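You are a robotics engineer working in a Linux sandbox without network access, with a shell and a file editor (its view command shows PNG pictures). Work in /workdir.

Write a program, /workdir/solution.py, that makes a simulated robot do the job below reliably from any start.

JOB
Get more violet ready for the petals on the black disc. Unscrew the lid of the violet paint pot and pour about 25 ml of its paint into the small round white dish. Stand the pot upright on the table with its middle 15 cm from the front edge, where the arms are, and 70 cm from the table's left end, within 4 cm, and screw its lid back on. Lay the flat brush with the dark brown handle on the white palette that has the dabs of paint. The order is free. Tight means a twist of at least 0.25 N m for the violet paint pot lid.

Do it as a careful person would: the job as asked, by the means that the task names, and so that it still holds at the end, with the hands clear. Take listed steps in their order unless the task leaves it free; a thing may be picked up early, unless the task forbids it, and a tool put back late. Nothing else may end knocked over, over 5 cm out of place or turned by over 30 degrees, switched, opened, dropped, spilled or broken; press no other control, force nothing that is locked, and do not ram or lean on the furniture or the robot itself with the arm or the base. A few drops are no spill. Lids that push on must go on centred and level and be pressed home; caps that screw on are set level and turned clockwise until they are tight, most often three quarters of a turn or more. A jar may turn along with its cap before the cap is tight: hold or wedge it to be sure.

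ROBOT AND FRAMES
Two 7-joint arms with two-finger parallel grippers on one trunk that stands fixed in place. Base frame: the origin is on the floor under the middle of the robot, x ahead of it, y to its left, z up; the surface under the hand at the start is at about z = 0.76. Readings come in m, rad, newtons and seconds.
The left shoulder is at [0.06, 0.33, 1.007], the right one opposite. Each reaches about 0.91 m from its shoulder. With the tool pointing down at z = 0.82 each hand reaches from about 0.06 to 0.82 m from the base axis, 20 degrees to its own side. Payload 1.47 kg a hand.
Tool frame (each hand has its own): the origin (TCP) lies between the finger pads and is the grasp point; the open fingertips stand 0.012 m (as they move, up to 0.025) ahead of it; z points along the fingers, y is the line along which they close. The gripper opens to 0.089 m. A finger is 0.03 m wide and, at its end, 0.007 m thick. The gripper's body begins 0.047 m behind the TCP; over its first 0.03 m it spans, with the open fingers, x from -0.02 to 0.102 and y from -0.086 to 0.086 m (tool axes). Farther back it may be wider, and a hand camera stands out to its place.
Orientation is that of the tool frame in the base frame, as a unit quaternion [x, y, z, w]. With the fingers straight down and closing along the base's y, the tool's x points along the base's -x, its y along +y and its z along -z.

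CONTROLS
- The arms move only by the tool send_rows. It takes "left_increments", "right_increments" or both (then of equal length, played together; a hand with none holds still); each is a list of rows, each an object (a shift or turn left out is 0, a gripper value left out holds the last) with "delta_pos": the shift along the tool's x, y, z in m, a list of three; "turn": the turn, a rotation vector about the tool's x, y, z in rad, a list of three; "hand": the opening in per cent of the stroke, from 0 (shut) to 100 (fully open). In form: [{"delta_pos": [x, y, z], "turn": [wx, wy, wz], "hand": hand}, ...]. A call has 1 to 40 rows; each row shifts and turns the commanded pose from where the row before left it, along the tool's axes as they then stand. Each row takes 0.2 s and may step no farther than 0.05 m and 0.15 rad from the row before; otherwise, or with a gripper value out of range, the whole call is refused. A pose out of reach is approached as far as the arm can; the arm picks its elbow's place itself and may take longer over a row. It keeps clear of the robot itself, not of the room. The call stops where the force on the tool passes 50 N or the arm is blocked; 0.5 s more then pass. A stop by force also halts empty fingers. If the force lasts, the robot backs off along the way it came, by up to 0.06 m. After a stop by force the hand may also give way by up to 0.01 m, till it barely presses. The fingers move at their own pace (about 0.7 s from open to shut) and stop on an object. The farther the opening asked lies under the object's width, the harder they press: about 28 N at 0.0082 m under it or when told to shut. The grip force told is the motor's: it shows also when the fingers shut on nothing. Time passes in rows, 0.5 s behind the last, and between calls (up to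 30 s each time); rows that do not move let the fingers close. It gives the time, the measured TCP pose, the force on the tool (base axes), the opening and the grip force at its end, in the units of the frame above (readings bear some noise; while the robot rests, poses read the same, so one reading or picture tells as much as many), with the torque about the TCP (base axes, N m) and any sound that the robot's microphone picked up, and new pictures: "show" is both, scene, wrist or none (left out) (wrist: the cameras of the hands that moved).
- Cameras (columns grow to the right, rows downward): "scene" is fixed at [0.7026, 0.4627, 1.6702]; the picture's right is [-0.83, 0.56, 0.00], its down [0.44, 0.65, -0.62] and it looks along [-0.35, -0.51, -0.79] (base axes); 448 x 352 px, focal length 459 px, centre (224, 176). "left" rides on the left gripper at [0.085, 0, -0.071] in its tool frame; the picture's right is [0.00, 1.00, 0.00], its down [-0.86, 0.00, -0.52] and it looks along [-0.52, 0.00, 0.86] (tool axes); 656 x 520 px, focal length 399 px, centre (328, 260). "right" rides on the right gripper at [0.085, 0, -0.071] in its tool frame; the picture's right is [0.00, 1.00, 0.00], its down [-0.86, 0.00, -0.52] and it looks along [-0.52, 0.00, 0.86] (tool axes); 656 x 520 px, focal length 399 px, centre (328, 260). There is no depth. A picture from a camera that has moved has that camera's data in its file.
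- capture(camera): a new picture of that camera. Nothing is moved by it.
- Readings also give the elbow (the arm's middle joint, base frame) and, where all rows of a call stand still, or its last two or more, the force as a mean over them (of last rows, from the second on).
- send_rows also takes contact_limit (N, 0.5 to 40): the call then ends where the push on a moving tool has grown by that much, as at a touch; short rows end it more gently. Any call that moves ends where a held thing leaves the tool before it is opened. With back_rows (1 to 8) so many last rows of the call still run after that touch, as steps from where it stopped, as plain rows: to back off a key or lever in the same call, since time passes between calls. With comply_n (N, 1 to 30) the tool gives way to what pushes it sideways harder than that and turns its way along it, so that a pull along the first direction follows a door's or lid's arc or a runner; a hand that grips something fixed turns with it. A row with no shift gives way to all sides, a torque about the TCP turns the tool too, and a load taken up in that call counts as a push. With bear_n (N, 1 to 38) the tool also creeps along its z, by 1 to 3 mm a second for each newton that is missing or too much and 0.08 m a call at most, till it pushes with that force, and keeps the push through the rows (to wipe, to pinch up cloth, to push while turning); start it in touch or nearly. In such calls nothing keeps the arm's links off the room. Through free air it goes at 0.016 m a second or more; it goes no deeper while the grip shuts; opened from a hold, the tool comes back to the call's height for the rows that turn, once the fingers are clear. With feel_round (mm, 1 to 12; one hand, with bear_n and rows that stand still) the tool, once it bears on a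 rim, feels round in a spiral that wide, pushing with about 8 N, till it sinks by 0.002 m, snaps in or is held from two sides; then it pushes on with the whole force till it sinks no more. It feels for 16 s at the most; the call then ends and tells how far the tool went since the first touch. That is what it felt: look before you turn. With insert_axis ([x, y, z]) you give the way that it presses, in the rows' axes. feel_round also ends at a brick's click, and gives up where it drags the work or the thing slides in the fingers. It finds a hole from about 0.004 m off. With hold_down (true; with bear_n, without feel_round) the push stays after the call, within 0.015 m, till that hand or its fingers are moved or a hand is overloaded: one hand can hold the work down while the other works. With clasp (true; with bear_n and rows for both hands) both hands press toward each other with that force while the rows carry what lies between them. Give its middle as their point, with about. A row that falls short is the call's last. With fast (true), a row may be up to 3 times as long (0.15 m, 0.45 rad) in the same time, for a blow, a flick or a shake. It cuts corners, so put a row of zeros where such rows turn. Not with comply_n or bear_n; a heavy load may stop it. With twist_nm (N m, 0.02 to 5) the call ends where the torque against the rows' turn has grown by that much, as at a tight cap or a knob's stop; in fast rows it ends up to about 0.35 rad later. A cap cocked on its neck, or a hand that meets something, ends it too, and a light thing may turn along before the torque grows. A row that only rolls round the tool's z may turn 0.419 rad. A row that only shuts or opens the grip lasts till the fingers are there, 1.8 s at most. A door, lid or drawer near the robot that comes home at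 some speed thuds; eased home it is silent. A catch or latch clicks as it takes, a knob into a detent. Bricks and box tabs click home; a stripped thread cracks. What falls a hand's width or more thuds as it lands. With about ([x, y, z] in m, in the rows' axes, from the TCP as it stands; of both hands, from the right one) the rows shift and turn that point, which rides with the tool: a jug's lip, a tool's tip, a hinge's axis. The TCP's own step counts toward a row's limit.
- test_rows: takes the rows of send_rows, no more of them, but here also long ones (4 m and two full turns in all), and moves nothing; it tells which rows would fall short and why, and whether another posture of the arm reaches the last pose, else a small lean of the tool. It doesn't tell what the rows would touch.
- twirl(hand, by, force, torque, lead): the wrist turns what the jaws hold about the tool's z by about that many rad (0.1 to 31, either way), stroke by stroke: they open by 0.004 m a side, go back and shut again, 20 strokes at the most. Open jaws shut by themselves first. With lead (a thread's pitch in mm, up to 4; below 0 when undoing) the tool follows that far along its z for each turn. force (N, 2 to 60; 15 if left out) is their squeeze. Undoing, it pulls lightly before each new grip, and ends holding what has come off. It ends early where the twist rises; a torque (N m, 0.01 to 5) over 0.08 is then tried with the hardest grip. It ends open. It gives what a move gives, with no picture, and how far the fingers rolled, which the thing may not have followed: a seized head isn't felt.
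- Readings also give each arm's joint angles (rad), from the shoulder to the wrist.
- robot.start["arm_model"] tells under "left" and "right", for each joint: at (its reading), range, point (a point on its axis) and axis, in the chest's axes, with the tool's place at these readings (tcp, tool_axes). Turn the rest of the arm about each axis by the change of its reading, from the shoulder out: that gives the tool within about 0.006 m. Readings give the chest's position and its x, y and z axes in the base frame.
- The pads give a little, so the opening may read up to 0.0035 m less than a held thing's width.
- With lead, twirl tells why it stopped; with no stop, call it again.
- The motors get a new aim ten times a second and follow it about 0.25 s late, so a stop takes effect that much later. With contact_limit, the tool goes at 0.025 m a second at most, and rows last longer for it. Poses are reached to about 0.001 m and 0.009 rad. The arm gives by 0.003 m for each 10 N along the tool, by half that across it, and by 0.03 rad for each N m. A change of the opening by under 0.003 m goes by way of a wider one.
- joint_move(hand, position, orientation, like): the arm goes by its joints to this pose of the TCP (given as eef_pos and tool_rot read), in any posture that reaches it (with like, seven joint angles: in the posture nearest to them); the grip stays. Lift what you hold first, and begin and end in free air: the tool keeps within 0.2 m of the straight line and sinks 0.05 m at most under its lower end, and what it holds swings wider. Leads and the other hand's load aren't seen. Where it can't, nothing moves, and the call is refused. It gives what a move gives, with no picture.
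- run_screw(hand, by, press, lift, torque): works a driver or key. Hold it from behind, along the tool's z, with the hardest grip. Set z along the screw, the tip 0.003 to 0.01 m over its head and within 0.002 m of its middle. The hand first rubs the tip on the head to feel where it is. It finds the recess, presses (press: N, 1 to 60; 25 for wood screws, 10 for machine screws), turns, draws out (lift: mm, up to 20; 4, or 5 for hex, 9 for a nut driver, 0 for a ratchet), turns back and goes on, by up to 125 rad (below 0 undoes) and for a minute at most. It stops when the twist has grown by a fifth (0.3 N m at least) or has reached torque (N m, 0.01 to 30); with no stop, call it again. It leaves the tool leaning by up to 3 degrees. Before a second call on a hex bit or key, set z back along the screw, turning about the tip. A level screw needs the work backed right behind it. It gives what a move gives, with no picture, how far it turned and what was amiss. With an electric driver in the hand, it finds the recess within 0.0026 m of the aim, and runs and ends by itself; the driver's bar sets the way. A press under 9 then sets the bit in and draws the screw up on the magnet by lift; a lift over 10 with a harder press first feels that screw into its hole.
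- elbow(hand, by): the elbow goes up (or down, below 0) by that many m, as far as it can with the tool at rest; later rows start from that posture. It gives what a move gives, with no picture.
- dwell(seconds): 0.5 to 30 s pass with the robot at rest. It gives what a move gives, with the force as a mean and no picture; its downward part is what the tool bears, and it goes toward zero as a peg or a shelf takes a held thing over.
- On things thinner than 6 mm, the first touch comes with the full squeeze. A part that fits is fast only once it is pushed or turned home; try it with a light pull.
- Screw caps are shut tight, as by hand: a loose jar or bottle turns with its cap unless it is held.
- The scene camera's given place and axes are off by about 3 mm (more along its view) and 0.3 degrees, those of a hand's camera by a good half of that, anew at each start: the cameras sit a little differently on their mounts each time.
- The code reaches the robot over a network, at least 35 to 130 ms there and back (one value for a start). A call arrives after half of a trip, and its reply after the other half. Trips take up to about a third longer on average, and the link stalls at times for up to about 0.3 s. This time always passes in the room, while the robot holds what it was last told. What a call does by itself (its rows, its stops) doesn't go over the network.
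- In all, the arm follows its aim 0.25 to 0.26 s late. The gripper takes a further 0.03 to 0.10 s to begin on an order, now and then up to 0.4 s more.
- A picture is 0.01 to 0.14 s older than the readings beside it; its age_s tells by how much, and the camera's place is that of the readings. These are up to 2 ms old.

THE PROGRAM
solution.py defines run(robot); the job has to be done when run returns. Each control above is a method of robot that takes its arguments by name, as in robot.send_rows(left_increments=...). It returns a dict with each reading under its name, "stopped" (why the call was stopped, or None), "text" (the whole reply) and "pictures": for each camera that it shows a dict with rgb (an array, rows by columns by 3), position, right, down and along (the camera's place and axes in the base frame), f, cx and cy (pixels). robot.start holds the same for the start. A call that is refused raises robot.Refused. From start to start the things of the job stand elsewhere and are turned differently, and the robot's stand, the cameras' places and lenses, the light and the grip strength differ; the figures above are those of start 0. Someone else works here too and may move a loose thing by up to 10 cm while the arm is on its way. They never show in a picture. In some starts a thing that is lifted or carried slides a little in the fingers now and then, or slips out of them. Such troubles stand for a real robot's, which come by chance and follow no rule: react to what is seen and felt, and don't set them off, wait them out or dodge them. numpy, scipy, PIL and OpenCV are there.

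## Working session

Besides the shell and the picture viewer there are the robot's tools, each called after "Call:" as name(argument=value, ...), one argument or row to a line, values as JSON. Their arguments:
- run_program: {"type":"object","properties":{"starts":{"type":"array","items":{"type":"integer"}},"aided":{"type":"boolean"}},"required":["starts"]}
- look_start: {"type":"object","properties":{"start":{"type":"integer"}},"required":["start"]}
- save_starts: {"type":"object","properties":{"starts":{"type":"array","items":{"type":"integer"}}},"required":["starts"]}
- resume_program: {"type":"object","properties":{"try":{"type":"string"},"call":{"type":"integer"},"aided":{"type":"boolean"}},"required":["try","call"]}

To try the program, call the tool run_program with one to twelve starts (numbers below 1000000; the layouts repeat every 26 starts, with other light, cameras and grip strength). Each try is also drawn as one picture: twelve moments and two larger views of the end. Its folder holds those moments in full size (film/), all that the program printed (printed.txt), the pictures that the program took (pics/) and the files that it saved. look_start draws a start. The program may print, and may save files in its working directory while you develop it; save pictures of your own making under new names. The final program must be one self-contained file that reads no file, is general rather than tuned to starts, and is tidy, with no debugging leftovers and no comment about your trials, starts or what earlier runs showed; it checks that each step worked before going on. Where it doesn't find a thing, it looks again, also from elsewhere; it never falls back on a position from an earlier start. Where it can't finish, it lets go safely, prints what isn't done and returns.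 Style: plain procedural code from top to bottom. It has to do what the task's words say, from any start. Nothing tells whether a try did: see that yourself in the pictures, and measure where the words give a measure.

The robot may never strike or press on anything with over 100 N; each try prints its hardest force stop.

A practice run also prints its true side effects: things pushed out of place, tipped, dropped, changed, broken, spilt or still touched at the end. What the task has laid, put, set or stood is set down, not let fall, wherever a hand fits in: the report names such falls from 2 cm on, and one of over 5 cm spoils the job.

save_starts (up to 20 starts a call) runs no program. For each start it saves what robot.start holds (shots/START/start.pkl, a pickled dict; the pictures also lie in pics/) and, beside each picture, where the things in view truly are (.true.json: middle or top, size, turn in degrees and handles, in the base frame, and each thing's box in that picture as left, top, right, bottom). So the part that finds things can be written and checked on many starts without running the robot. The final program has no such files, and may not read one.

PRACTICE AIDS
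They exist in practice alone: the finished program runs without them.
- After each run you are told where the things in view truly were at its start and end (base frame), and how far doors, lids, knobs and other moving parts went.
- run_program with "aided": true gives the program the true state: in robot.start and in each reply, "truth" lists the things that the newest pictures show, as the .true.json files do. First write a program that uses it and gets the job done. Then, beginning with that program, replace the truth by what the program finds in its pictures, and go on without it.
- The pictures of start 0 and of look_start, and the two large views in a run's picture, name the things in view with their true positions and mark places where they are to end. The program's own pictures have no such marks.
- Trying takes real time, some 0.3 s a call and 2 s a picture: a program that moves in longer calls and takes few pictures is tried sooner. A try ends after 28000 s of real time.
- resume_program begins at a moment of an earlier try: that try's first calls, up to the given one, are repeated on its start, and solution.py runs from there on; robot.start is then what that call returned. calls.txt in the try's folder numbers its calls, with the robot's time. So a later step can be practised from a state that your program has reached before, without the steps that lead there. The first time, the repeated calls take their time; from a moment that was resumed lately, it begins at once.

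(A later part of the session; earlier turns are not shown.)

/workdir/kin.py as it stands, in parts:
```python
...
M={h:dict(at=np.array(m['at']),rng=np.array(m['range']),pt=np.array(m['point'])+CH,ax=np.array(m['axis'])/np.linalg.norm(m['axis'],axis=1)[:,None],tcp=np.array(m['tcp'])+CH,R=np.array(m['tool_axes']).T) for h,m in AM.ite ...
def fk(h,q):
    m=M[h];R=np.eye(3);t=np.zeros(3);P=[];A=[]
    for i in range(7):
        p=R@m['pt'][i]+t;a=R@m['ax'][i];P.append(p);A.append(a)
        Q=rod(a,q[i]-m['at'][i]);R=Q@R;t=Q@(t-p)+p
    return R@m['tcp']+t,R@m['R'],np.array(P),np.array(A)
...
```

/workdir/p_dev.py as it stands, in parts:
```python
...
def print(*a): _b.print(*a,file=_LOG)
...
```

```bash
cd /workdir && cat p_see.py; cat p_dev.py; cat kin.py; cat mk.sh lg.sh ed.py; ls
```

```text
# ---------------------------------------------------------------- pictures


def camera_axes(pic):
    return np.array([pic['right'], pic['down'], pic['along']], float)


def to_pixels(pic, points):
    """Column and row of base-frame points."""
    q = (np.asarray(points, float) - pic['position']) @ camera_axes(pic).T
    depth = np.maximum(q[..., 2], 1e-6)
    return (pic['cx'] - 0.5 + pic['f'] * q[..., 0] / depth,
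            pic['cy'] - 0.5 + pic['f'] * q[..., 1] / depth)


def to_rays(pic, col, row):
    col, row = np.asarray(col, float), np.asarray(row, float)
    rays = np.stack([(col + 0.5 - pic['cx']) / pic['f'], (row + 0.5 - pic['cy']) / pic['f'], np.ones_like(col)], -1)
    return rays @ camera_axes(pic)


def to_level(pic, col, row, z):
    """Where the rays through these pixels meet the level z."""
    rays = to_rays(pic, col, row)
    return pic['position'] + rays * ((z - pic['position'][2]) / rays[..., 2])[..., None]


def clear_of_hand(pic):
    """Mask of the part of a hand camera's picture that the fingers, and a brush in them, leave free."""
    row, col = np.indices(pic['rgb'].shape[:2])
    down, aside = (row - pic['cy']) / pic['f'], np.abs(col - pic['cx']) / pic['f']
    if pic['opening'] > 0.085:
        free = (down < 0.125) | (aside < 0.30)
    else:
        free = (down < 0.08) | (aside > (pic['opening'] + 0.03) / 0.22 + (down - 0.08))
    if pic['opening'] < 0.015:
        free &= aside > 0.11
    free[:3], free[-3:], free[:, :3], free[:, -3:] = False, False, False, False
    return free


def balanced(pic):
    """The picture in units of the table top's colour."""
    if 'balanced' not in pic:
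        rgb = pic['rgb'].astype(np.float32)
        sample = rgb[::4, ::4].reshape(-1, 3)
        light = sample.sum(1)
        low, high = np.percentile(light, [50, 90])
        white = np.median(sample[(light >= low) & (light <= high)], axis=0)
        pic['balanced'] = rgb / np.maximum(white, 1.0).astype(np.float32)
    return pic['balanced']


def top_view(pic, z, centre, half, cell, whole=False):
    """The level z around centre as seen from above (rows along x, columns along y), its seen part and its axes."""
    xs = centre[0] + np.arange(-half[0], half[0] + cell / 2, cell)
    ys = centre[1] + np.arange(-half[1], half[1] + cell / 2, cell)
    grid = np.stack(np.broadcast_arrays(xs[:, None], ys[None, :], z), -1)
    col, row = (np.clip(v, -9, 9999).astype(np.float32) for v in to_pixels(pic, grid))
    image = balanced(pic)
    pixels_per_cell = cell * pic['f'] / max(pic['position'][2] - z, 0.02)
    if pixels_per_cell > 1.5:
        image = cv2.GaussianBlur(image, (0, 0), 0.4 * pixels_per_cell)
    view = cv2.remap(image, col, row, cv2.INTER_LINEAR, borderMode=cv2.BORDER_REPLICATE)
    free = np.ones(image.shape[:2], bool) if whole else clear_of_hand(pic)
    seen = cv2.remap(free.astype(np.uint8), col, row, cv2.INTER_NEAREST) > 0
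    return view, seen, xs, ys


def gaze(pic, z):
    """Middle and half size of the patch of the level z that the picture shows well."""
    reach = max(pic['position'][2] - z, 0.05)
    return to_level(pic, pic['cx'], pic['cy'] - 40, z)[:2], (1.1 * reach, 1.1 * reach)


def slopes(view, blur):
    grey = cv2.GaussianBlur(np.log(view.mean(2) + 0.05), (0, 0), blur)
    return np.gradient(grey)


def violet(colours):
    """How surely each colour is the dark violet of the paint and the lid, from 0 to 1."""
    red, green, blue = np.moveaxis(colours, -1, 0)
    tint = (np.minimum(red + 0.02, blue) - green) / (green + 0.08)
    return np.clip((tint - 0.09) / 0.10, 0, 1) * np.clip((0.52 - green) / 0.08, 0, 1) * (blue > 0.9 * red)


def disc(radius, size=None):
    size = size or int(np.ceil(radius))
    i, j = np.mgrid[-size:size + 1, -size:size + 1]
    return (np.hypot(i, j) <= radius).astype(np.float32)


def average(image, kernel):
    kernel = (kernel / kernel.sum()).astype(np.float32)
    return cv2.filter2D(image.astype(np.float32), -1, kernel, borderType=cv2.BORDER_CONSTANT)


def heading(angle):
    return np.array([np.cos(angle), np.sin(angle)])


def peak(score):
    return np.unravel_index(np.argmax(score), score.shape)


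def spokes(pic, image, centre, radii, angles):
    """Values of the image along level spokes round centre, and the pixels they lie at."""
    out = np.stack([np.cos(angles), np.sin(angles), np.zeros_like(angles)], -1)
    col, row = to_pixels(pic, np.asarray(centre) + out[:, None, :] * radii[None, :, None])
    return map_coordinates(image, [row, col], order=1, mode='nearest'), col, row


# ---------------------------------------------------------------- finding things


def find_edge(pic, axis, outward, start, middle, half_length):
    """The table's edge met first when going outward from start along this axis (0: x, 1: y).

    Gives its place level with middle and its slope, or None.
    """
    cell = 0.002
    centre, half = [middle, middle], [half_length, half_length]
    centre[axis], half[axis] = start + outward * 0.25, 0.25
    view, seen, xs, ys = top_view(pic, TABLE_Z, centre, half, cell)
    grey = np.log(view.mean(2) + 0.05)
    across, along = (xs, ys) if axis == 0 else (ys, xs)
    if axis == 1:
        grey, seen = grey.T, seen.T
    if outward < 0:
        grey, seen, across = grey[::-1], seen[::-1], across[::-1]
    step = np.abs(gaussian_filter1d(cv2.blur(grey, (5, 1)), 1.0, axis=0, order=1))
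    seen = cv2.erode(seen.astype(np.uint8), np.ones((7, 5), np.uint8), borderValue=0) > 0
    crest = seen & (step > 0.009) & (step >= np.roll(step, 1, 0)) & (step >= np.roll(step, -1, 0))
    near = cv2.dilate(crest.astype(np.uint8), np.ones((3, 1), np.uint8)) > 0
    slants = np.tan(np.radians(np.arange(-8, 8.1, 0.25)))
    share = np.zeros((len(slants), len(across)))
    for k, slant in enumerate(slants):
        rows = np.arange(len(across))[:, None] + np.round(outward * slant * (along - middle) / cell).astype(int)
        line = np.clip(rows, 0, len(across) - 1), np.arange(len(along))
        share[k] = near[line].sum(1) / np.maximum(seen[line].sum(1), 0.7 * len(along))
    found = np.nonzero(share.max(0) > 0.72)[0]
    if not len(found):
        return None
    k, row = peak(share[:, found[0]:found[0] + 4])
    slope, place = slants[k], across[found[0] + row]
    for _ in range(2):
        i, j = np.nonzero(crest & (np.abs(across[:, None] - place - slope * (along - middle)) < 2 * cell))
        slope, place = np.polyfit(along[j] - middle, across[i], 1)
    return float(place), float(slope)


def ring_votes(view, seen, radius, contrast, rising):
    """For each cell, the share of a circle round it (radius in cells) that runs along an edge.

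    An edge that is brighter on its outer side counts by the weight rising.
    """
    gx, gy = slopes(view, 0.7)
    size = int(radius) + 3
    i, j = np.mgrid[-size:size + 1, -size:size + 1]
    ring = np.abs(np.hypot(i, j) - radius) < 0.8
    sector = np.round(np.arctan2(j, i) / (np.pi / 8)).astype(int) % 16
    votes = np.zeros(seen.shape, np.float32)
    for k in range(16):
        c, s = np.cos(k * np.pi / 8), np.sin(k * np.pi / 8)
        outward = gx * c + gy * s
        edge = np.clip((np.abs(outward) - 1.5 * np.abs(gy * c - gx * s)) / contrast, 0, 1)
        votes += average(edge * np.where(outward > 0, rising, 1) * seen, ring & (sector == k)) / 16
    return votes


def fit_circle(pic, centre, radius, band, free_level=False, falling=False):
    """Sharper centre [x, y, z] of a level circle of about this radius, from the edges within band of it."""
    image = cv2.GaussianBlur(np.log(balanced(pic) + 0.05), (0, 0), 0.7)
    angles, radii = np.arange(120) * np.pi / 60, radius + np.linspace(-band, band, 31)
    centre = np.array(centre, float)
    for _ in range(2):
        change = 0
        for channel in range(3):
            values, col, row = spokes(pic, image[..., channel], centre, radii, angles)
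            slope = gaussian_filter1d(values, 1.0, axis=1, order=1)
            change = change + (-slope if falling else np.abs(slope))
        at = change.argmax(1)
        good = (at > 0) & (at < len(radii) - 1) & (change.max(1) > 0.25 * np.median(change.max(1)))
        if good.sum() < 40:
            break
        col, row = col[good, at[good]], row[good, at[good]]

        def misfit(v):
            z, r = (v[2], radius) if free_level else (centre[2], v[2])
            return np.linalg.norm(to_level(pic, col, row, z)[:, :2] - v[:2], axis=1) - r

        fit = least_squares(misfit, [*centre[:2], centre[2] if free_level else radius],
                            loss='cauchy', f_scale=3e-4, x_scale=1e-3).x
        centre = fit if free_level else np.array([*fit[:2], centre[2]])
    return centre


def find_dish(pic, around=None):
    """Middle of the dish, by its round rim and pale inside: (score, [x, y]) or None."""
    cell = 0.0015
    centre, half = gaze(pic, DISH_RIM_Z) if around is None else (around, (0.19, 0.19))
    view, seen, xs, ys = top_view(pic, DISH_RIM_Z, centre, half, cell)
    radius = DISH_RADIUS / cell
    pale = (view.min(2) > 0.45) & (view.max(2) - view.min(2) < 0.13)
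    votes = ring_votes(view, seen, radius, 0.02, 0.4) * (average(pale | (violet(view) > 0.3), disc(radius)) > 0.85)
    i, j = peak(votes)
    if votes[i, j] < 0.52:
        return None
    return float(votes[i, j]), fit_circle(pic, [xs[i], ys[j], DISH_RIM_Z], DISH_RADIUS, 0.0025, falling=True)[:2]


def find_lid_top(pic, guess, reach, rises=(0.0,)):
    """Middle [x, y, z] of the lid's top within reach of guess, at one of these heights over it, or None."""
    cell, best = 0.0006, None
    for rise in rises:
        z = guess[2] + rise
        view, seen, xs, ys = top_view(pic, z, guess, [reach + LID_RADIUS + 0.003] * 2, cell, whole=True)
        red, green, blue = np.moveaxis(view, -1, 0)
        tinted = (np.minimum(red, blue) > green - 0.01) & (red + blue > 2.06 * green) & (green < 0.7)
        rough = np.hypot(*slopes(view, 1.0)) > 0.06
        face = disc(0.88 * LID_RADIUS / cell)
        votes = ring_votes(view, seen, LID_RADIUS / cell, 0.04, 1.0) - 2 * average(rough, face)
        votes *= (average(tinted, face) > 0.5) & (np.hypot(xs[:, None] - guess[0], ys[None, :] - guess[1]) <= reach)
        i, j = peak(votes)
        if best is None or votes[i, j] > best[0]:
            best = votes[i, j], [xs[i], ys[j], z]
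    if best[0] < 0.5:
        return None
    return fit_circle(pic, best[1], LID_RADIUS, 0.0012, free_level=len(rises) > 1)


def find_collar(pic, guess):
    """Middle [x, y, z] of the violet ring round the foot of the open pot's neck, near guess, or None."""
    cell, best = 0.0005, None
    outer, inner = LID_RADIUS / cell, NECK_RADIUS / cell
    ring = disc(outer - 0.5) - disc(inner + 0.5, int(np.ceil(outer - 0.5)))
    for z in guess[2] + np.arange(-0.012, 0.009, 0.002):
        view, seen, xs, ys = top_view(pic, z, guess, [LID_RADIUS + 0.018] * 2, cell, whole=True)
        votes = sum(ring_votes(view, seen, radius, 0.04, 1.0) for radius in (outer, inner)) / 2
        votes *= average(violet(view), ring)
        i, j = peak(votes)
        if best is None or votes[i, j] > best[0]:
            best = votes[i, j], [xs[i], ys[j], z]
    return fit_circle(pic, best[1], LID_RADIUS, 0.0009) if best[0] > 0.33 else None


def find_violet(pic, z, dish=None):
    """Rough middle of the lid at the level z, as a violet disc outside the dish: (score, [x, y]) or None."""
    cell = 0.0015
    view, seen, xs, ys = top_view(pic, z, *gaze(pic, z), cell)
    mask = violet(view) * seen
    radius = LID_RADIUS / cell
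    inside = average(mask, disc(0.9 * radius))
    outside = average(mask, disc(1.6 * radius) - disc(1.15 * radius, int(np.ceil(1.6 * radius))))
    score = inside - outside
    if dish:
        puddle = to_level(pic, *to_pixels(pic, [*dish[1], PUDDLE_Z]), z)
        score[np.hypot(xs[:, None] - puddle[0], ys[None, :] - puddle[1]) < 0.025] = 0
    i, j = peak(score)
    if inside[i, j] < 0.85 or score[i, j] < 0.6:
        return None
    return float(score[i, j]), np.array([xs[i], ys[j]])


def find_lying_pot(pic):
    """The pot on its side, by its violet lid, shoulder and foot: (score, middle, unit vector to its lid) or None."""
    cell, z = 0.0015, TABLE_Z + 1.3 * POT_RADIUS
    view, seen, xs, ys = top_view(pic, z, *gaze(pic, z), cell)
    mask = np.maximum(violet(view), view[..., 1] < 0.12) * seen
    size = int(0.06 / cell)
    i, j = np.mgrid[-size:size + 1, -size:size + 1] * cell
    # Zones of the pot: from and to along it, from and to out from its axis, and their weights.
    zones = [(0.024, 0.036, 0, 0.020, 0.35), (0.006, 0.022, 0, 0.015, 0.35), (-0.032, -0.026, 0, 0.020, 0.3),
             (0.018, 0.023, 0.019, 0.024, -0.1), (-0.036, 0.036, 0.026, 0.033, -0.6),
             (0.039, 0.046, 0, 0.022, -0.3), (-0.044, -0.037, 0, 0.022, -0.3)]
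    best = None
    for angle in np.radians(np.arange(0, 360, 4)):
        u, v = i * np.cos(angle) + j * np.sin(angle), np.abs(j * np.cos(angle) - i * np.sin(angle))
        areas = [((u >= a) & (u <= b) & (v >= c) & (v <= d), weight) for a, b, c, d, weight in zones]
        score = cv2.filter2D(mask.astype(np.float32), -1, sum(area * weight / area.sum() for area, weight in areas))
        at = peak(score)
        if best is None or score[at] > best[0]:
            best = float(score[at]), np.array([xs[at[0]], ys[at[1]]]), heading(angle)
    return best if best[0] > 0.69 else None


def is_hollow(pic, middle):
    """Whether the lid here shows its shadowed inside rather than its even top."""
    view, _, xs, ys = top_view(pic, TOP_Z['lid'], middle, (LID_RADIUS, LID_RADIUS), 0.0006, whole=True)
    grey = cv2.GaussianBlur(np.log(view.mean(2) + 0.02), (0, 0), 1.0)
    inside = np.hypot(xs[:, None] - middle[0], ys[None, :] - middle[1]) < 0.77 * LID_RADIUS
    return np.ptp(np.percentile(grey[inside], [5, 90])) > 0.45


def find_palette(pic, around=None):
    """The pale rectangle with dabs of paint in it, or None.

    Gives (score, middle [x, y], unit vector along it, unit vector across it away from the dabs).
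    """
    cell = 0.003
    centre, half = gaze(pic, PALETTE_RIM_Z) if around is None else (around, (0.3, 0.3))
    view, seen, xs, ys = top_view(pic, PALETTE_RIM_Z, centre, half, cell)
    gx, gy = slopes(view, 0.7)
    length, width = PALETTE_SIZE[0] / 2 / cell, PALETTE_SIZE[1] / 2 / cell
    size = int(np.hypot(length, width)) + 2
    i, j = np.mgrid[-size:size + 1, -size:size + 1]
    painted = (view.max(2) - view.min(2) > 0.2) & seen
    best = None
    for angle in np.radians(np.arange(0, 180, 2.5)):
        c, s = np.cos(angle), np.sin(angle)
        u, v = np.abs(i * c + j * s), np.abs(j * c - i * s)
        along, across = np.abs(gx * c + gy * s), np.abs(gy * c - gx * s)
        ends = (np.abs(u - length) < 0.8) & (v < width - 3)
        sides = (np.abs(v - width) < 0.8) & (u < length - 3)
        score = (average(np.clip((along - 2 * across) / 0.03, 0, 1) * seen, ends)
                 + average(np.clip((across - 2 * along) / 0.03, 0, 1) * seen, sides)) / 2
        dabs = average(painted, (u < length - 5) & (v < width - 5))
        score *= (dabs > 0.005) & (dabs < 0.15)
        at = peak(score)
        if best is None or score[at] > best[0]:
            best = float(score[at]), np.array([xs[at[0]], ys[at[1]]]), angle
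    score, middle, angle = best
    if score < 0.58:
        return None
    along, across = heading(angle), heading(angle + np.pi / 2)
    i, j = np.nonzero(painted)
    dabs = np.stack([xs[i], ys[j]], -1) - middle
    dabs = dabs[(np.abs(dabs @ along) < (length - 5) * cell) & (np.abs(dabs @ across) < (width - 5) * cell)]
    return score, middle, along, across if np.sum(dabs @ across) < 0 else -across


def brown(colours):
    """How surely each colour is the dark brown of the brush's handle, from 0 to 1."""
    red, green, blue = np.moveaxis(colours, -1, 0)
    warm = (red - blue) / (red + 0.05)
    hue = (green - blue) / np.maximum(red - blue, 1e-3)
    return (np.clip((warm - 0.08) / 0.08, 0, 1) * np.clip((0.68 - red) / 0.08, 0, 1)
            * np.clip((0.62 - warm) / 0.10, 0, 1) * (hue > -0.05) * (hue < 0.62))


def find_brush(pic, around=None):
    """The long thin dark brown handle: (score, middle of the brush [x, y], unit vector to its head) or None."""
    cell = 0.0015
    centre, half = gaze(pic, BRUSH_Z) if around is None else (around, (0.21, 0.21))
    view, seen, xs, ys = top_view(pic, BRUSH_Z, centre, half, cell, whole=True)
    mask = brown(view) * seen
    warm = (view[..., 0] > 1.2 * view[..., 2] + 0.02) & seen
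    size = int(0.05 / cell)
    i, j = np.mgrid[-size:size + 1, -size:size + 1]
    best = None
    for angle in np.radians(np.arange(0, 180, 4)):
        c, s = np.cos(angle), np.sin(angle)
        u, v = np.abs(i * c + j * s) * cell, np.abs(j * c - i * s) * cell
        core, flanks = (u < 0.045) & (v < 0.0025), (u < 0.045) & (v > 0.007) & (v < 0.012)
        score = average(mask, core) - 2 * average(warm, flanks)
        at = peak(score)
        if best is None or score[at] > best[0]:
            best = float(score[at]), np.array([xs[at[0]], ys[at[1]]]), angle
    score, middle, angle = best
    if score < 0.55:
        return None
    i, j = np.nonzero(mask > 0.4)
    points = np.stack([xs[i], ys[j]], -1)
    for _ in range(3):
        along, across = heading(angle), heading(angle + np.pi / 2)
        u, v = (points - middle) @ along, (points - middle) @ across
        on = np.nonzero(np.abs(v) < 0.006)[0]
        on = on[np.argsort(u[on])]
        pieces = np.split(on, np.nonzero(np.diff(u[on]) > 0.012)[0] + 1)
        on = max(pieces, key=lambda piece: np.sum(np.abs(u[piece]) < 0.045))
        slope, offset = np.polyfit(u[on], v[on], 1)
        halfway = np.mean(np.percentile(u[on], [0.5, 99.5]))
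        middle = middle + halfway * along + (offset + slope * halfway) * across
        angle += np.arctan(slope)
    i, j = np.nonzero(warm & (view[..., 0] > 1.35 * view[..., 1]))
    points = np.stack([xs[i], ys[j]], -1) - middle
    u, v = points @ heading(angle), points @ heading(angle + np.pi / 2)
    bristles = np.sign(u[(np.abs(np.abs(u) - 0.102) < 0.02) & (np.abs(v) < 0.008)]).sum()
    head = heading(angle) * (-1 if bristles < 0 else 1)
    return score, middle + head * (0.016 if abs(bristles) > 8 else 0.0), head


def paint_in_dish(pic, dish):
    """Millilitres of paint in the dish, and whether read from a settled level rather than a puddle's spread."""
    green = cv2.GaussianBlur(balanced(pic)[..., 1], (0, 0), 0.5)
    away = np.arctan2(*(dish - pic['position'][:2])[::-1])
    angles, radii = away + np.radians(np.arange(-95, 96, 2.5)), np.linspace(0.024, 0.044, 101)
    values, col, row = spokes(pic, green, [*dish, DISH_RIM_Z - FULL_DEPTH], radii, angles)
    wall = np.percentile(values[:, 65:80], 60)
    edge = []
    for value, c, r in zip(values - (wall + 0.15) / 2, col, row):
        rises = [k for k in np.nonzero((value[:-11] < 0) & (value[1:-10] >= 0))[0] if (value[k + 1:k + 11] > 0).all()]
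        if rises:
            k = rises[-1] + value[rises[-1]] / (value[rises[-1]] - value[rises[-1] + 1])
            edge.append([np.interp(k, np.arange(len(c)), c), np.interp(k, np.arange(len(r)), r)])
    if len(edge) > 30:
        col, row = np.transpose(edge)

        def misfit(v):
            reach = np.linalg.norm(to_level(pic, col, row, DISH_RIM_Z - v[0])[:, :2] - dish, axis=1)
            return reach - v[1]

        fit = least_squares(misfit, [FULL_DEPTH, FULL_RADIUS], loss='cauchy', f_scale=2e-4, x_scale=1e-3)
        depth, radius = fit.x
        if np.median(np.abs(fit.fun)) < 3e-4 and abs(radius - FULL_RADIUS + WALL_FLARE * (depth - FULL_DEPTH)) < 0.0012:
            return PAINT_ML + (FULL_DEPTH - depth) * np.pi * radius ** 2 * 1e6, True
    cell = 0.0005
    view, _, xs, ys = top_view(pic, PUDDLE_Z, dish, (0.04, 0.04), cell)
    dark = (view[..., 1] < 0.42) & (np.hypot(xs[:, None] - dish[0], ys[None, :] - dish[1]) < 0.033)
    return dark.sum() * cell ** 2 * PUDDLE_THICKNESS * 1e6, False


import time as _t, builtins as _b
_LOG=open('log.txt','w',buffering=1); _T0=_t.time()
def print(*a): _b.print(*a,file=_LOG)
def _short(v):
    if isinstance(v,np.ndarray): return np.array2string(np.round(v,4),separator=' ').replace('\n','')
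    if isinstance(v,(tuple,list)): return '('+' '.join(map(_short,v))+')'
    return '%.4f'%v if isinstance(v,(float,np.floating)) else str(v)
def _wrap(name):
    f=globals()[name]
    def g(*a,**k):
        r=f(*a,**k); print(f"  {name} ->",_short(r)[:150]); return r
    globals()[name]=g
for _n in ('find_dish','find_violet','find_palette','find_brush','find_lid_top','agreed','find_collar','held_lid','is_hollow','find_lying_pot','paint_in_dish','twirl','standing_place'): _wrap(_n)
class _Spy:
    def __init__(s,r): s._r=r; s.start=r.start; s.Refused=r.Refused; s.n=0
    def __getattr__(s,name):
        def call(**k):
            import sys
            fr=sys._getframe(1); st=[]
            while fr and len(st)<4: st.append(fr.f_code.co_name); fr=fr.f_back
            st=[x for x in st if x not in('follow','move','g','run','<module>')][:2]
            r=getattr(s._r,name)(**k); s.n+=1
            if name=='capture': print(f"#{s.n} pic {k['camera']}"); return r
            hs=[h for h in ('left','right') if h+'_increments' in k or k.get('hand')==h]
            o=' '.join(f"{h[0].upper()}{r[h+'_eef_pos']} az{azimuth_of(Rotation.from_quat(r[h+'_tool_rot']).as_matrix()):.0f} q4 {r[h+'_joint angles'][3]:.2f} q7 {r[h+'_joint angles'][6]:.2f} w{r[h+'_gripper_width']} F{np.linalg.norm(r[h+'_wrist_force']):.0f}" for h in hs)
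            ex=[l[:110] for l in r['text'].split('\n') if not l.startswith(('t:','left_','right_','chest','left joints','right joints','fingers','strokes'))]
            print(f"#{s.n} [{r['t']:.0f}|{_t.time()-_T0:.0f}] {'<'.join(st)} {o}",*(['!!']+ex if ex else [])); return r
        return call
_run=run
def run(robot): _run(_Spy(robot))
import numpy as np,pickle
from scipy.spatial.transform import Rotation as Rot
from lib0 import tool,rz
AM=pickle.load(open('/workdir/shots/0/start.pkl','rb'))['arm_model']
CH=np.array([0,0,1.007])
def rod(a,t):
    K=np.array([[0,-a[2],a[1]],[a[2],0,-a[0]],[-a[1],a[0],0]])
    return np.eye(3)+np.sin(t)*K+(1-np.cos(t))*K@K
M={h:dict(at=np.array(m['at']),rng=np.array(m['range']),pt=np.array(m['point'])+CH,ax=np.array(m['axis'])/np.linalg.norm(m['axis'],axis=1)[:,None],tcp=np.array(m['tcp'])+CH,R=np.array(m['tool_axes']).T) for h,m in AM.items()}
def fk(h,q):
    m=M[h];R=np.eye(3);t=np.zeros(3);P=[];A=[]
    for i in range(7):
        p=R@m['pt'][i]+t;a=R@m['ax'][i];P.append(p);A.append(a)
        Q=rod(a,q[i]-m['at'][i]);R=Q@R;t=Q@(t-p)+p
    return R@m['tcp']+t,R@m['R'],np.array(P),np.array(A)
def ik(h,p,R,q0,it=60,clip=True):
    q=np.array(q0,float);rng=M[h]['rng']
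    for _ in range(it):
        t,T,P,A=fk(h,q)
        e=np.r_[p-t,0.3*Rot.from_matrix(R@T.T).as_rotvec()]
        if np.linalg.norm(e)<2e-4: return q,True
        J=np.vstack([np.cross(A,t-P).T,0.3*A.T])
        dq=J.T@np.linalg.solve(J@J.T+1e-4*np.eye(6),e)
        dq*=min(1,0.4/np.abs(dq).max())
        q=q+dq
        if clip: q=np.clip(q,rng[:,0],rng[:,1])
    return q,False
def margin(h,q):
    rng=M[h]['rng'];return np.minimum(q-rng[:,0],rng[:,1]-q)
def sols(h,p,R,n=40,seed=0):
    g=np.random.default_rng(seed);rng=M[h]['rng'];out=[]
    for _ in range(n):
        q,ok=ik(h,np.array(p),R,g.uniform(rng[:,0],rng[:,1]))
        if ok: out.append(q)
    return out
if __name__=='__main__':
    np.set_printoptions(precision=2,suppress=True,linewidth=200)
    print(fk('right',[1.902, -2.028, -1.234, 2.63, -1.513, 1.115, -3.063])[0])
    print(fk('left',[2.726, -2.019, -0.534, 2.129, -1.47, 2.662, -3.058])[0])
    for h in M: print(h,fk(h,np.zeros(7)))
    for p,az in [((0.42,0.15,0.89),90),((0.42,0.15,0.89),60),((0.42,0.15,0.89),30),((0.55,0.1,0.89),90),((0.55,0.1,0.89),45)]:
        print(p,az)
        ss=sols('right',p,tool(az,0),60)
        for q in sorted(ss,key=lambda q:-fk('right',q)[2][3][2])[::3]:
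            P=fk('right',q)[2]
            print('  ',q,'elbow',P[3],'marg',margin('right',q).min().round(2))
cd /workdir; cat p_head.py p_see.py p_move.py p_job.py "$@" > solution.py; python3 -m pyflakes solution.py 2>/dev/null; python3 -c "import ast;ast.parse(open('solution.py').read())"
# short digest of each try in a run: sh lg.sh 010
for d in /workdir/runs/$1_start*; do echo "== $(basename $d) $(grep '^#' $d/log.txt | grep -o '\[[0-9]*|[0-9]*\]' | tail -1) ml $(grep 'paint_in_dish' $d/log.txt | sed 's/.*(\([0-9]*\..\).*/\1/' | tr '\n' ' ') feel $(grep 'since the first' $d/log.txt | sed 's/.*first touch: \(\[[^]]*\]\).*/\1/' | tr '\n' ' ') $(grep 'twirl ->' $d/log.txt | sed 's/twirl ->//; s/it has come.*/off)/; s/the twist at the wrist rose.*/tight)/' | tr -s ' ' | tr -d '\n') down $(grep 'touch<put_down' $d/log.txt | sed 's/.*L\[[^]]*, \([0-9.]*\)\].*/\1/' | tr '\n' ' ')"
grep -v '^#\|^  ' $d/log.txt; grep 'find_collar -> None' $d/log.txt
grep '!!' $d/log.txt | grep -v 'force on the tool changed by as much as was asked\|come off its thread\|rose to the torque asked\|since the first touch' | cut -c1-200 | head -${2:-5}; cat $d/printed.txt | tail -5; done
def edit(fn):
    class E:
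        def __enter__(s): s.t=open(fn).read(); return s
        def __exit__(s,*a):
            if a[0] is None: open(fn,'w').write(s.t)
        def rep(s,a,b):
            assert s.t.count(a)==1,(s.t.count(a),a)
            s.t=s.t.replace(a,b)
        def sub(s,a,b,new):
            i=s.t.index(a); k=s.t.index(b,i) if b else len(s.t)
            s.t=s.t[:i]+new+s.t[k:]
    return E()
cp.py
data.py
ed.py
exp.py
kin.py
lev.py
lg.sh
lib0.py
lib1.py
mk.sh
mont.py
old
p_dev.py
p_exp.py
p_head.py
p_job.py
p_move.py
p_see.py
pics
runs
shots
solution.py
start0
summ.py
t2.py
t3.py
t_diff.py
t_edge.py
t_edge2.py
t_ly.py
t_mouth.py
t_mouth2.py
t_mouth3.py
t_mouth4.py
t_pal.py
t_see.py
t_slide.py
t_up.py
v
```

```bash
cd /workdir && cut -c1-260 runs/018_start80/log.txt | head -70; echo; grep -n '#1[3-9] \|#2[0-3] ' runs/018_start75/log.txt runs/018_start78/log.txt runs/018_start83/log.txt runs/018_start96/log.txt | cut -c1-260
```

```text
#1 [4|5] survey L[0.3306, 0.6193, 1.15] az80 q4 1.60 q7 -2.25 w0.0888 F1 R[0.3397, -0.15, 1.1492] az-0 q4 1.72 q7 -2.54 w0.0892 F1
#2 pic left
#3 pic right
#4 [6|10] survey L[0.4204, 0.6993, 1.098] az70 q4 1.22 q7 -2.38 w0.0888 F1
#5 pic left
#6 [10|16] survey L[0.3397, 0.2022, 1.1513] az-0 q4 1.77 q7 -2.54 w0.0888 F1 R[0.58, -0.1603, 1.0991] az-0 q4 0.98 q7 -3.00 w0.0892 F1
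#7 pic left
#8 pic right
  find_dish -> (0.9283 [ 0.3669 -0.2487])
  find_dish -> None
  find_dish -> None
  find_palette -> None
  find_palette -> None
  find_palette -> (0.8024 [ 0.6385 -0.2461] [1. 0.] [-0. -1.])
  find_brush -> (0.9907 [ 0.7409 -0.0932] [-0.5066  0.8622])
  find_brush -> None
  find_brush -> (0.9932 [ 0.7414 -0.0934] [-0.5063  0.8623])
  find_violet -> None
  find_violet -> (0.9661 [0.4661 0.1534])
  find_violet -> None
  agreed -> (0.2370 -0.0053)
  agreed -> (0.2370 -0.0053)
  agreed -> (0.2370 -0.0053)
  agreed -> (0.2370 -0.0053)
  agreed -> (0.7518 -0.0003)
  agreed -> (0.7518 -0.0003)
  agreed -> (0.7518 -0.0003)
  agreed -> (0.7518 -0.0003)
#9 [29|85] travel<pick_brush R[0.7405, -0.0932, 0.833] az-60 q4 0.75 q7 -1.96 w0.0249 F2
#10 pic right
  find_brush -> (0.9989 [ 0.7405 -0.0946] [-0.5141  0.8577])
#11 [32|91] pick_brush<lay_brush R[0.7397, -0.0933, 0.8057] az-60 q4 0.80 q7 -1.97 w0.0249 F0
#12 [34|94] touch<pick_brush R[0.74, -0.0935, 0.7871] az-60 q4 0.81 q7 -1.97 w0.0249 F1 !! stopped in row 7 (right hand): the force on the tool changed by as much as was asked; the commanded pose now l
#13 [35|97] grip<pick_brush R[0.7405, -0.0939, 0.7869] az-60 q4 0.80 q7 -1.97 w0.0152 F1
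#14 [36|100] touch<pick_brush R[0.7407, -0.0938, 0.7868] az-60 q4 0.79 q7 -1.97 w0.0152 F1 !! stopped in row 3 (right hand): the force on the tool changed by as much as was asked; the commanded pose now l
#15 [37|102] grip<pick_brush R[0.7403, -0.0945, 0.787] az-60 q4 0.81 q7 -1.97 w0.0089 F1
#16 [39|108] shift<pick_brush R[0.7402, -0.0936, 0.8557] az-59 q4 0.72 q7 -1.94 w0.0089 F1
#17 [40|112] shift<travel R[0.7374, -0.0947, 0.9212] az-59 q4 0.38 q7 -1.87 w0.0089 F1
#18 [42|118] travel<overlook R[0.722, -0.1334, 0.9424] az-75 q4 -0.07 q7 -1.55 w0.0089 F1 !! right hand out of reach, approached as far as the arm can: row 6 (row 6: joint 4 at its end (1 is at the shoul
#19 pic right
  find_palette -> None
#20 [44|124] travel<overlook R[0.7195, -0.1332, 0.9468] az-76 q4 -0.08 q7 -1.53 w0.0089 F1 !! right hand out of reach, approached as far as the arm can: row 2 (row 2: joint 4 at its end (1 is at the shoul
#21 pic right
  find_palette -> None
#22 [46|131] travel<overlook R[0.7183, -0.1339, 0.9475] az-76 q4 -0.07 q7 -1.53 w0.0089 F1 !! right hand out of reach, approached as far as the arm can: row 1 (row 1: joint 4 at its end (1 is at the shoul
#23 pic right
  find_palette -> None
#24 [48|138] travel<overlook R[0.7129, -0.1275, 0.9548] az-78 q4 -0.06 q7 -1.49 w0.0089 F1 !! right hand out of reach, approached as far as the arm can: row 2 (row 2: joint 4 at its end (1 is at the shoul
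#25 pic right
  find_palette -> None
#26 [50|145] travel<overlook R[0.7117, -0.1305, 0.9572] az-79 q4 -0.06 q7 -1.48 w0.0089 F1 !! right hand out of reach, approached as far as the arm can: row 2 (row 2: joint 4 at its end (1 is at the shoul
#27 pic right
  find_palette -> None
#28 [52|150] travel<overlook R[0.7083, -0.1274, 0.9605] az-79 q4 -0.06 q7 -1.46 w0.0089 F1 !! right hand out of reach, approached as far as the arm can: row 2 (row 2: joint 4 at its end (1 is at the shoul
#29 pic right
  find_palette -> None
#30 [54|157] travel<overlook R[0.7068, -0.1279, 0.9625] az-80 q4 -0.07 q7 -1.45 w0.0089 F1 !! right hand out of reach, approached as far as the arm can: row 1 (row 1: joint 4 at its end (1 is at the shoul
#31 pic right
  find_palette -> None
#32 [56|164] travel<overlook R[0.7053, -0.1272, 0.9646] az-80 q4 -0.06 q7 -1.44 w0.0089 F1 !! right hand out of reach, approached as far as the arm can: row 1 (row 1: joint 4 at its end (1 is at the shoul
#33 pic right
  find_palette -> None
#34 [58|171] travel<overlook R[0.7002, -0.1209, 0.9712] az-82 q4 -0.05 q7 -1.41 w0.0089 F1 !! right hand out of reach, approached as far as the arm can: row 2 (row 2: joint 4 at its end (1 is at the shoul
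#35 pic right
  find_palette -> None
#36 [60|180] travel<overlook R[0.6994, -0.125, 0.9724] az-83 q4 -0.05 q7 -1.40 w0.0089 F1 !! right hand out of reach, approached as far as the arm can: row 2 (row 2: joint 4 at its end (1 is at the shoul
#37 pic right
  find_palette -> None
#38 [62|186] travel<overlook R[0.6968, -0.1209, 0.9747] az-83 q4 -0.05 q7 -1.38 w0.0089 F1 !! right hand out of reach, approached as far as the arm can: row 2 (row 2: joint 4 at its end (1 is at the shoul
#39 pic right

runs/018_start75/log.txt:34:#13 [33|92] grip<pick_brush R[0.7391, -0.0905, 0.7869] az-60 q4 0.77 q7 -1.98 w0.0136 F1
runs/018_start75/log.txt:35:#14 [34|94] touch<pick_brush R[0.7392, -0.0902, 0.7868] az-60 q4 0.77 q7 -1.98 w0.0136 F1 !! stopped in row 3 (right hand): the force on the tool changed by as much as was asked; the commanded pose now l
runs/018_start75/log.txt:36:#15 [35|98] grip<pick_brush R[0.7392, -0.0902, 0.7868] az-60 q4 0.77 q7 -1.98 w0.0088 F1
runs/018_start75/log.txt:37:#16 [37|103] shift<pick_brush R[0.7404, -0.091, 0.856] az-60 q4 0.63 q7 -1.93 w0.0088 F0
runs/018_start75/log.txt:38:#17 [38|107] shift<travel R[0.7376, -0.0934, 0.9113] az-60 q4 0.38 q7 -1.87 w0.0088 F1 !! right hand out of reach, approached as far as the arm can: row 3 (row 3: the arm is stretched; short by 0.009 
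runs/018_start75/log.txt:39:#18 [44|120] travel<overlook R[0.588, -0.3986, 1.0915] az180 q4 1.81 q7 -0.02 w0.0088 F1
runs/018_start75/log.txt:40:#19 pic right
runs/018_start75/log.txt:42:#20 [48|133] travel<put_brush R[0.6342, -0.261, 0.8163] az-180 q4 1.72 q7 -0.28 w0.0088 F1
runs/018_start75/log.txt:43:#21 [51|139] touch<put_brush R[0.6342, -0.2591, 0.7875] az-180 q4 1.73 q7 -0.31 w0.0088 F1 !! stopped in row 10 (right hand): the force on the tool changed by as much as was asked; the commanded pose now 
runs/018_start75/log.txt:44:#22 [52|142] shift<put_brush R[0.6333, -0.2586, 0.7874] az-180 q4 1.74 q7 -0.30 w0.0088 F1
runs/018_start75/log.txt:45:#23 [52|144] grip<lay_brush R[0.6334, -0.2587, 0.7886] az-180 q4 1.74 q7 -0.30 w0.0244 F1
runs/018_start78/log.txt:34:#13 [34|96] grip<pick_brush R[0.6879, 0.0085, 0.7867] az-60 q4 0.81 q7 -1.69 w0.0139 F1
runs/018_start78/log.txt:35:#14 [35|99] touch<pick_brush R[0.6882, 0.0087, 0.7866] az-60 q4 0.80 q7 -1.69 w0.0139 F2 !! stopped in row 3 (right hand): the force on the tool changed by as much as was asked; the commanded pose now l
runs/018_start78/log.txt:36:#15 [36|102] grip<pick_brush R[0.6882, 0.0087, 0.7866] az-60 q4 0.80 q7 -1.69 w0.009 F1
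runs/018_start78/log.txt:37:#16 [38|108] shift<pick_brush R[0.6885, 0.0079, 0.8567] az-60 q4 0.69 q7 -1.67 w0.009 F0
runs/018_start78/log.txt:38:#17 [39|110] shift<travel R[0.6872, 0.0068, 0.9086] az-60 q4 0.37 q7 -1.64 w0.009 F0 !! right hand out of reach, approached as far as the arm can: row 2 (row 2: the arm is stretched; short by 0.011 
runs/018_start78/log.txt:39:#18 [44|124] travel<overlook R[0.5358, -0.2983, 1.09] az178 q4 2.02 q7 0.24 w0.009 F1
runs/018_start78/log.txt:40:#19 pic right
runs/018_start78/log.txt:42:#20 [48|136] travel<put_brush R[0.5894, -0.1638, 0.8165] az-178 q4 1.87 q7 0.11 w0.009 F1
runs/018_start78/log.txt:43:#21 [51|141] touch<put_brush R[0.5896, -0.1637, 0.7874] az-178 q4 1.88 q7 0.10 w0.009 F0 !! stopped in row 10 (right hand): the force on the tool changed by as much as was asked; the commanded pose now 
runs/018_start78/log.txt:44:#22 [52|142] shift<put_brush R[0.5893, -0.1636, 0.7883] az-178 q4 1.88 q7 0.10 w0.009 F0
runs/018_start78/log.txt:45:#23 [53|144] grip<lay_brush R[0.5893, -0.1636, 0.7883] az-178 q4 1.88 q7 0.10 w0.025 F1
runs/018_start83/log.txt:34:#13 [35|101] grip<pick_brush R[0.7377, -0.0404, 0.7879] az-59 q4 0.84 q7 -1.83 w0.0135 F1
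runs/018_start83/log.txt:35:#14 [37|104] touch<pick_brush R[0.738, -0.0401, 0.7875] az-59 q4 0.83 q7 -1.83 w0.0135 F2 !! stopped in row 3 (right hand): the force on the tool changed by as much as was asked; the commanded pose now l
runs/018_start83/log.txt:36:#15 [38|106] grip<pick_brush R[0.7372, -0.0394, 0.7877] az-59 q4 0.84 q7 -1.83 w0.0087 F1
runs/018_start83/log.txt:37:#16 [40|110] shift<pick_brush R[0.7378, -0.0391, 0.8571] az-59 q4 0.74 q7 -1.80 w0.0087 F1
runs/018_start83/log.txt:38:#17 [41|112] shift<travel R[0.7367, -0.0399, 0.9193] az-59 q4 0.34 q7 -1.75 w0.0087 F0
runs/018_start83/log.txt:39:#18 [46|122] travel<overlook R[0.5925, -0.3542, 1.0908] az180 q4 1.81 q7 -0.03 w0.0087 F1
runs/018_start83/log.txt:40:#19 pic right
runs/018_start83/log.txt:42:#20 [50|134] travel<put_brush R[0.6369, -0.214, 0.8162] az-177 q4 1.69 q7 -0.06 w0.0087 F1
runs/018_start83/log.txt:43:#21 [53|139] touch<put_brush R[0.6372, -0.214, 0.7884] az-177 q4 1.70 q7 -0.07 w0.0087 F2 !! stopped in row 10 (right hand): the force on the tool changed by as much as was asked; the commanded pose now 
runs/018_start83/log.txt:44:#22 [54|141] shift<put_brush R[0.6369, -0.2138, 0.7896] az-177 q4 1.70 q7 -0.07 w0.0087 F1
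runs/018_start83/log.txt:45:#23 [55|142] grip<lay_brush R[0.637, -0.2138, 0.7896] az-177 q4 1.70 q7 -0.07 w0.0242 F1
runs/018_start96/log.txt:34:#13 [37|109] grip<pick_brush R[0.7393, -0.0418, 0.7879] az-59 q4 0.80 q7 -1.88 w0.0137 F1
runs/018_start96/log.txt:35:#14 [38|111] touch<pick_brush R[0.7397, -0.0417, 0.7876] az-59 q4 0.79 q7 -1.88 w0.0137 F1 !! stopped in row 2 (right hand): the force on the tool changed by as much as was asked; the commanded pose now l
runs/018_start96/log.txt:36:#15 [39|113] grip<pick_brush R[0.7396, -0.0417, 0.7876] az-59 q4 0.79 q7 -1.88 w0.0088 F1
runs/018_start96/log.txt:37:#16 [41|117] shift<pick_brush R[0.739, -0.0429, 0.8581] az-59 q4 0.71 q7 -1.85 w0.0088 F1
runs/018_start96/log.txt:38:#17 [43|121] shift<travel R[0.7373, -0.0426, 0.9206] az-59 q4 0.45 q7 -1.76 w0.0088 F1
runs/018_start96/log.txt:39:#18 [48|129] travel<overlook R[0.5905, -0.3523, 1.0909] az180 q4 1.82 q7 -0.03 w0.0088 F1
runs/018_start96/log.txt:40:#19 pic right
runs/018_start96/log.txt:42:#20 [52|139] travel<put_brush R[0.6377, -0.2162, 0.8173] az180 q4 1.69 q7 0.07 w0.0088 F1
runs/018_start96/log.txt:43:#21 [55|144] touch<put_brush R[0.6408, -0.2168, 0.7887] az180 q4 1.69 q7 0.06 w0.0088 F1 !! stopped in row 10 (right hand): the force on the tool changed by as much as was asked; the commanded pose now 
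runs/018_start96/log.txt:44:#22 [56|146] shift<put_brush R[0.6399, -0.2166, 0.7896] az180 q4 1.69 q7 0.06 w0.0088 F1
runs/018_start96/log.txt:45:#23 [57|147] grip<lay_brush R[0.6399, -0.2165, 0.7897] az180 q4 1.69 q7 0.06 w0.0245 F1
```

```bash
cd /workdir; python3 - <<'E'
import kin,numpy as np
np.set_printoptions(precision=3,suppress=True)
for h in kin.M: print(h,kin.M[h]['rng'].T); print(kin.fk(h,kin.M[h]['at'])[2])
E
```

```text
left [[-3.054 -2.025 -3.054 -0.052 -3.054 -1.658 -3.054]
 [ 3.054  2.059  3.054  3.159  3.054  3.107  3.054]]
[[ 0.06   0.33   1.007]
 [ 0.06   0.33   1.007]
 [-0.006  0.493  1.242]
 [ 0.031  0.467  1.269]
 [ 0.285  0.248  1.373]
 [ 0.285  0.248  1.373]
 [ 0.34   0.195  1.276]]
right [[-3.054 -2.025 -3.054 -0.052 -3.054 -1.658 -3.054]
 [ 3.054  2.059  3.054  3.159  3.054  3.107  3.054]]
[[ 0.06  -0.33   1.007]
 [ 0.06  -0.33   1.007]
 [ 0.008 -0.382  1.291]
 [ 0.048 -0.35   1.304]
 [ 0.323 -0.134  1.339]
 [ 0.323 -0.134  1.339]
 [ 0.382 -0.087  1.242]]
```

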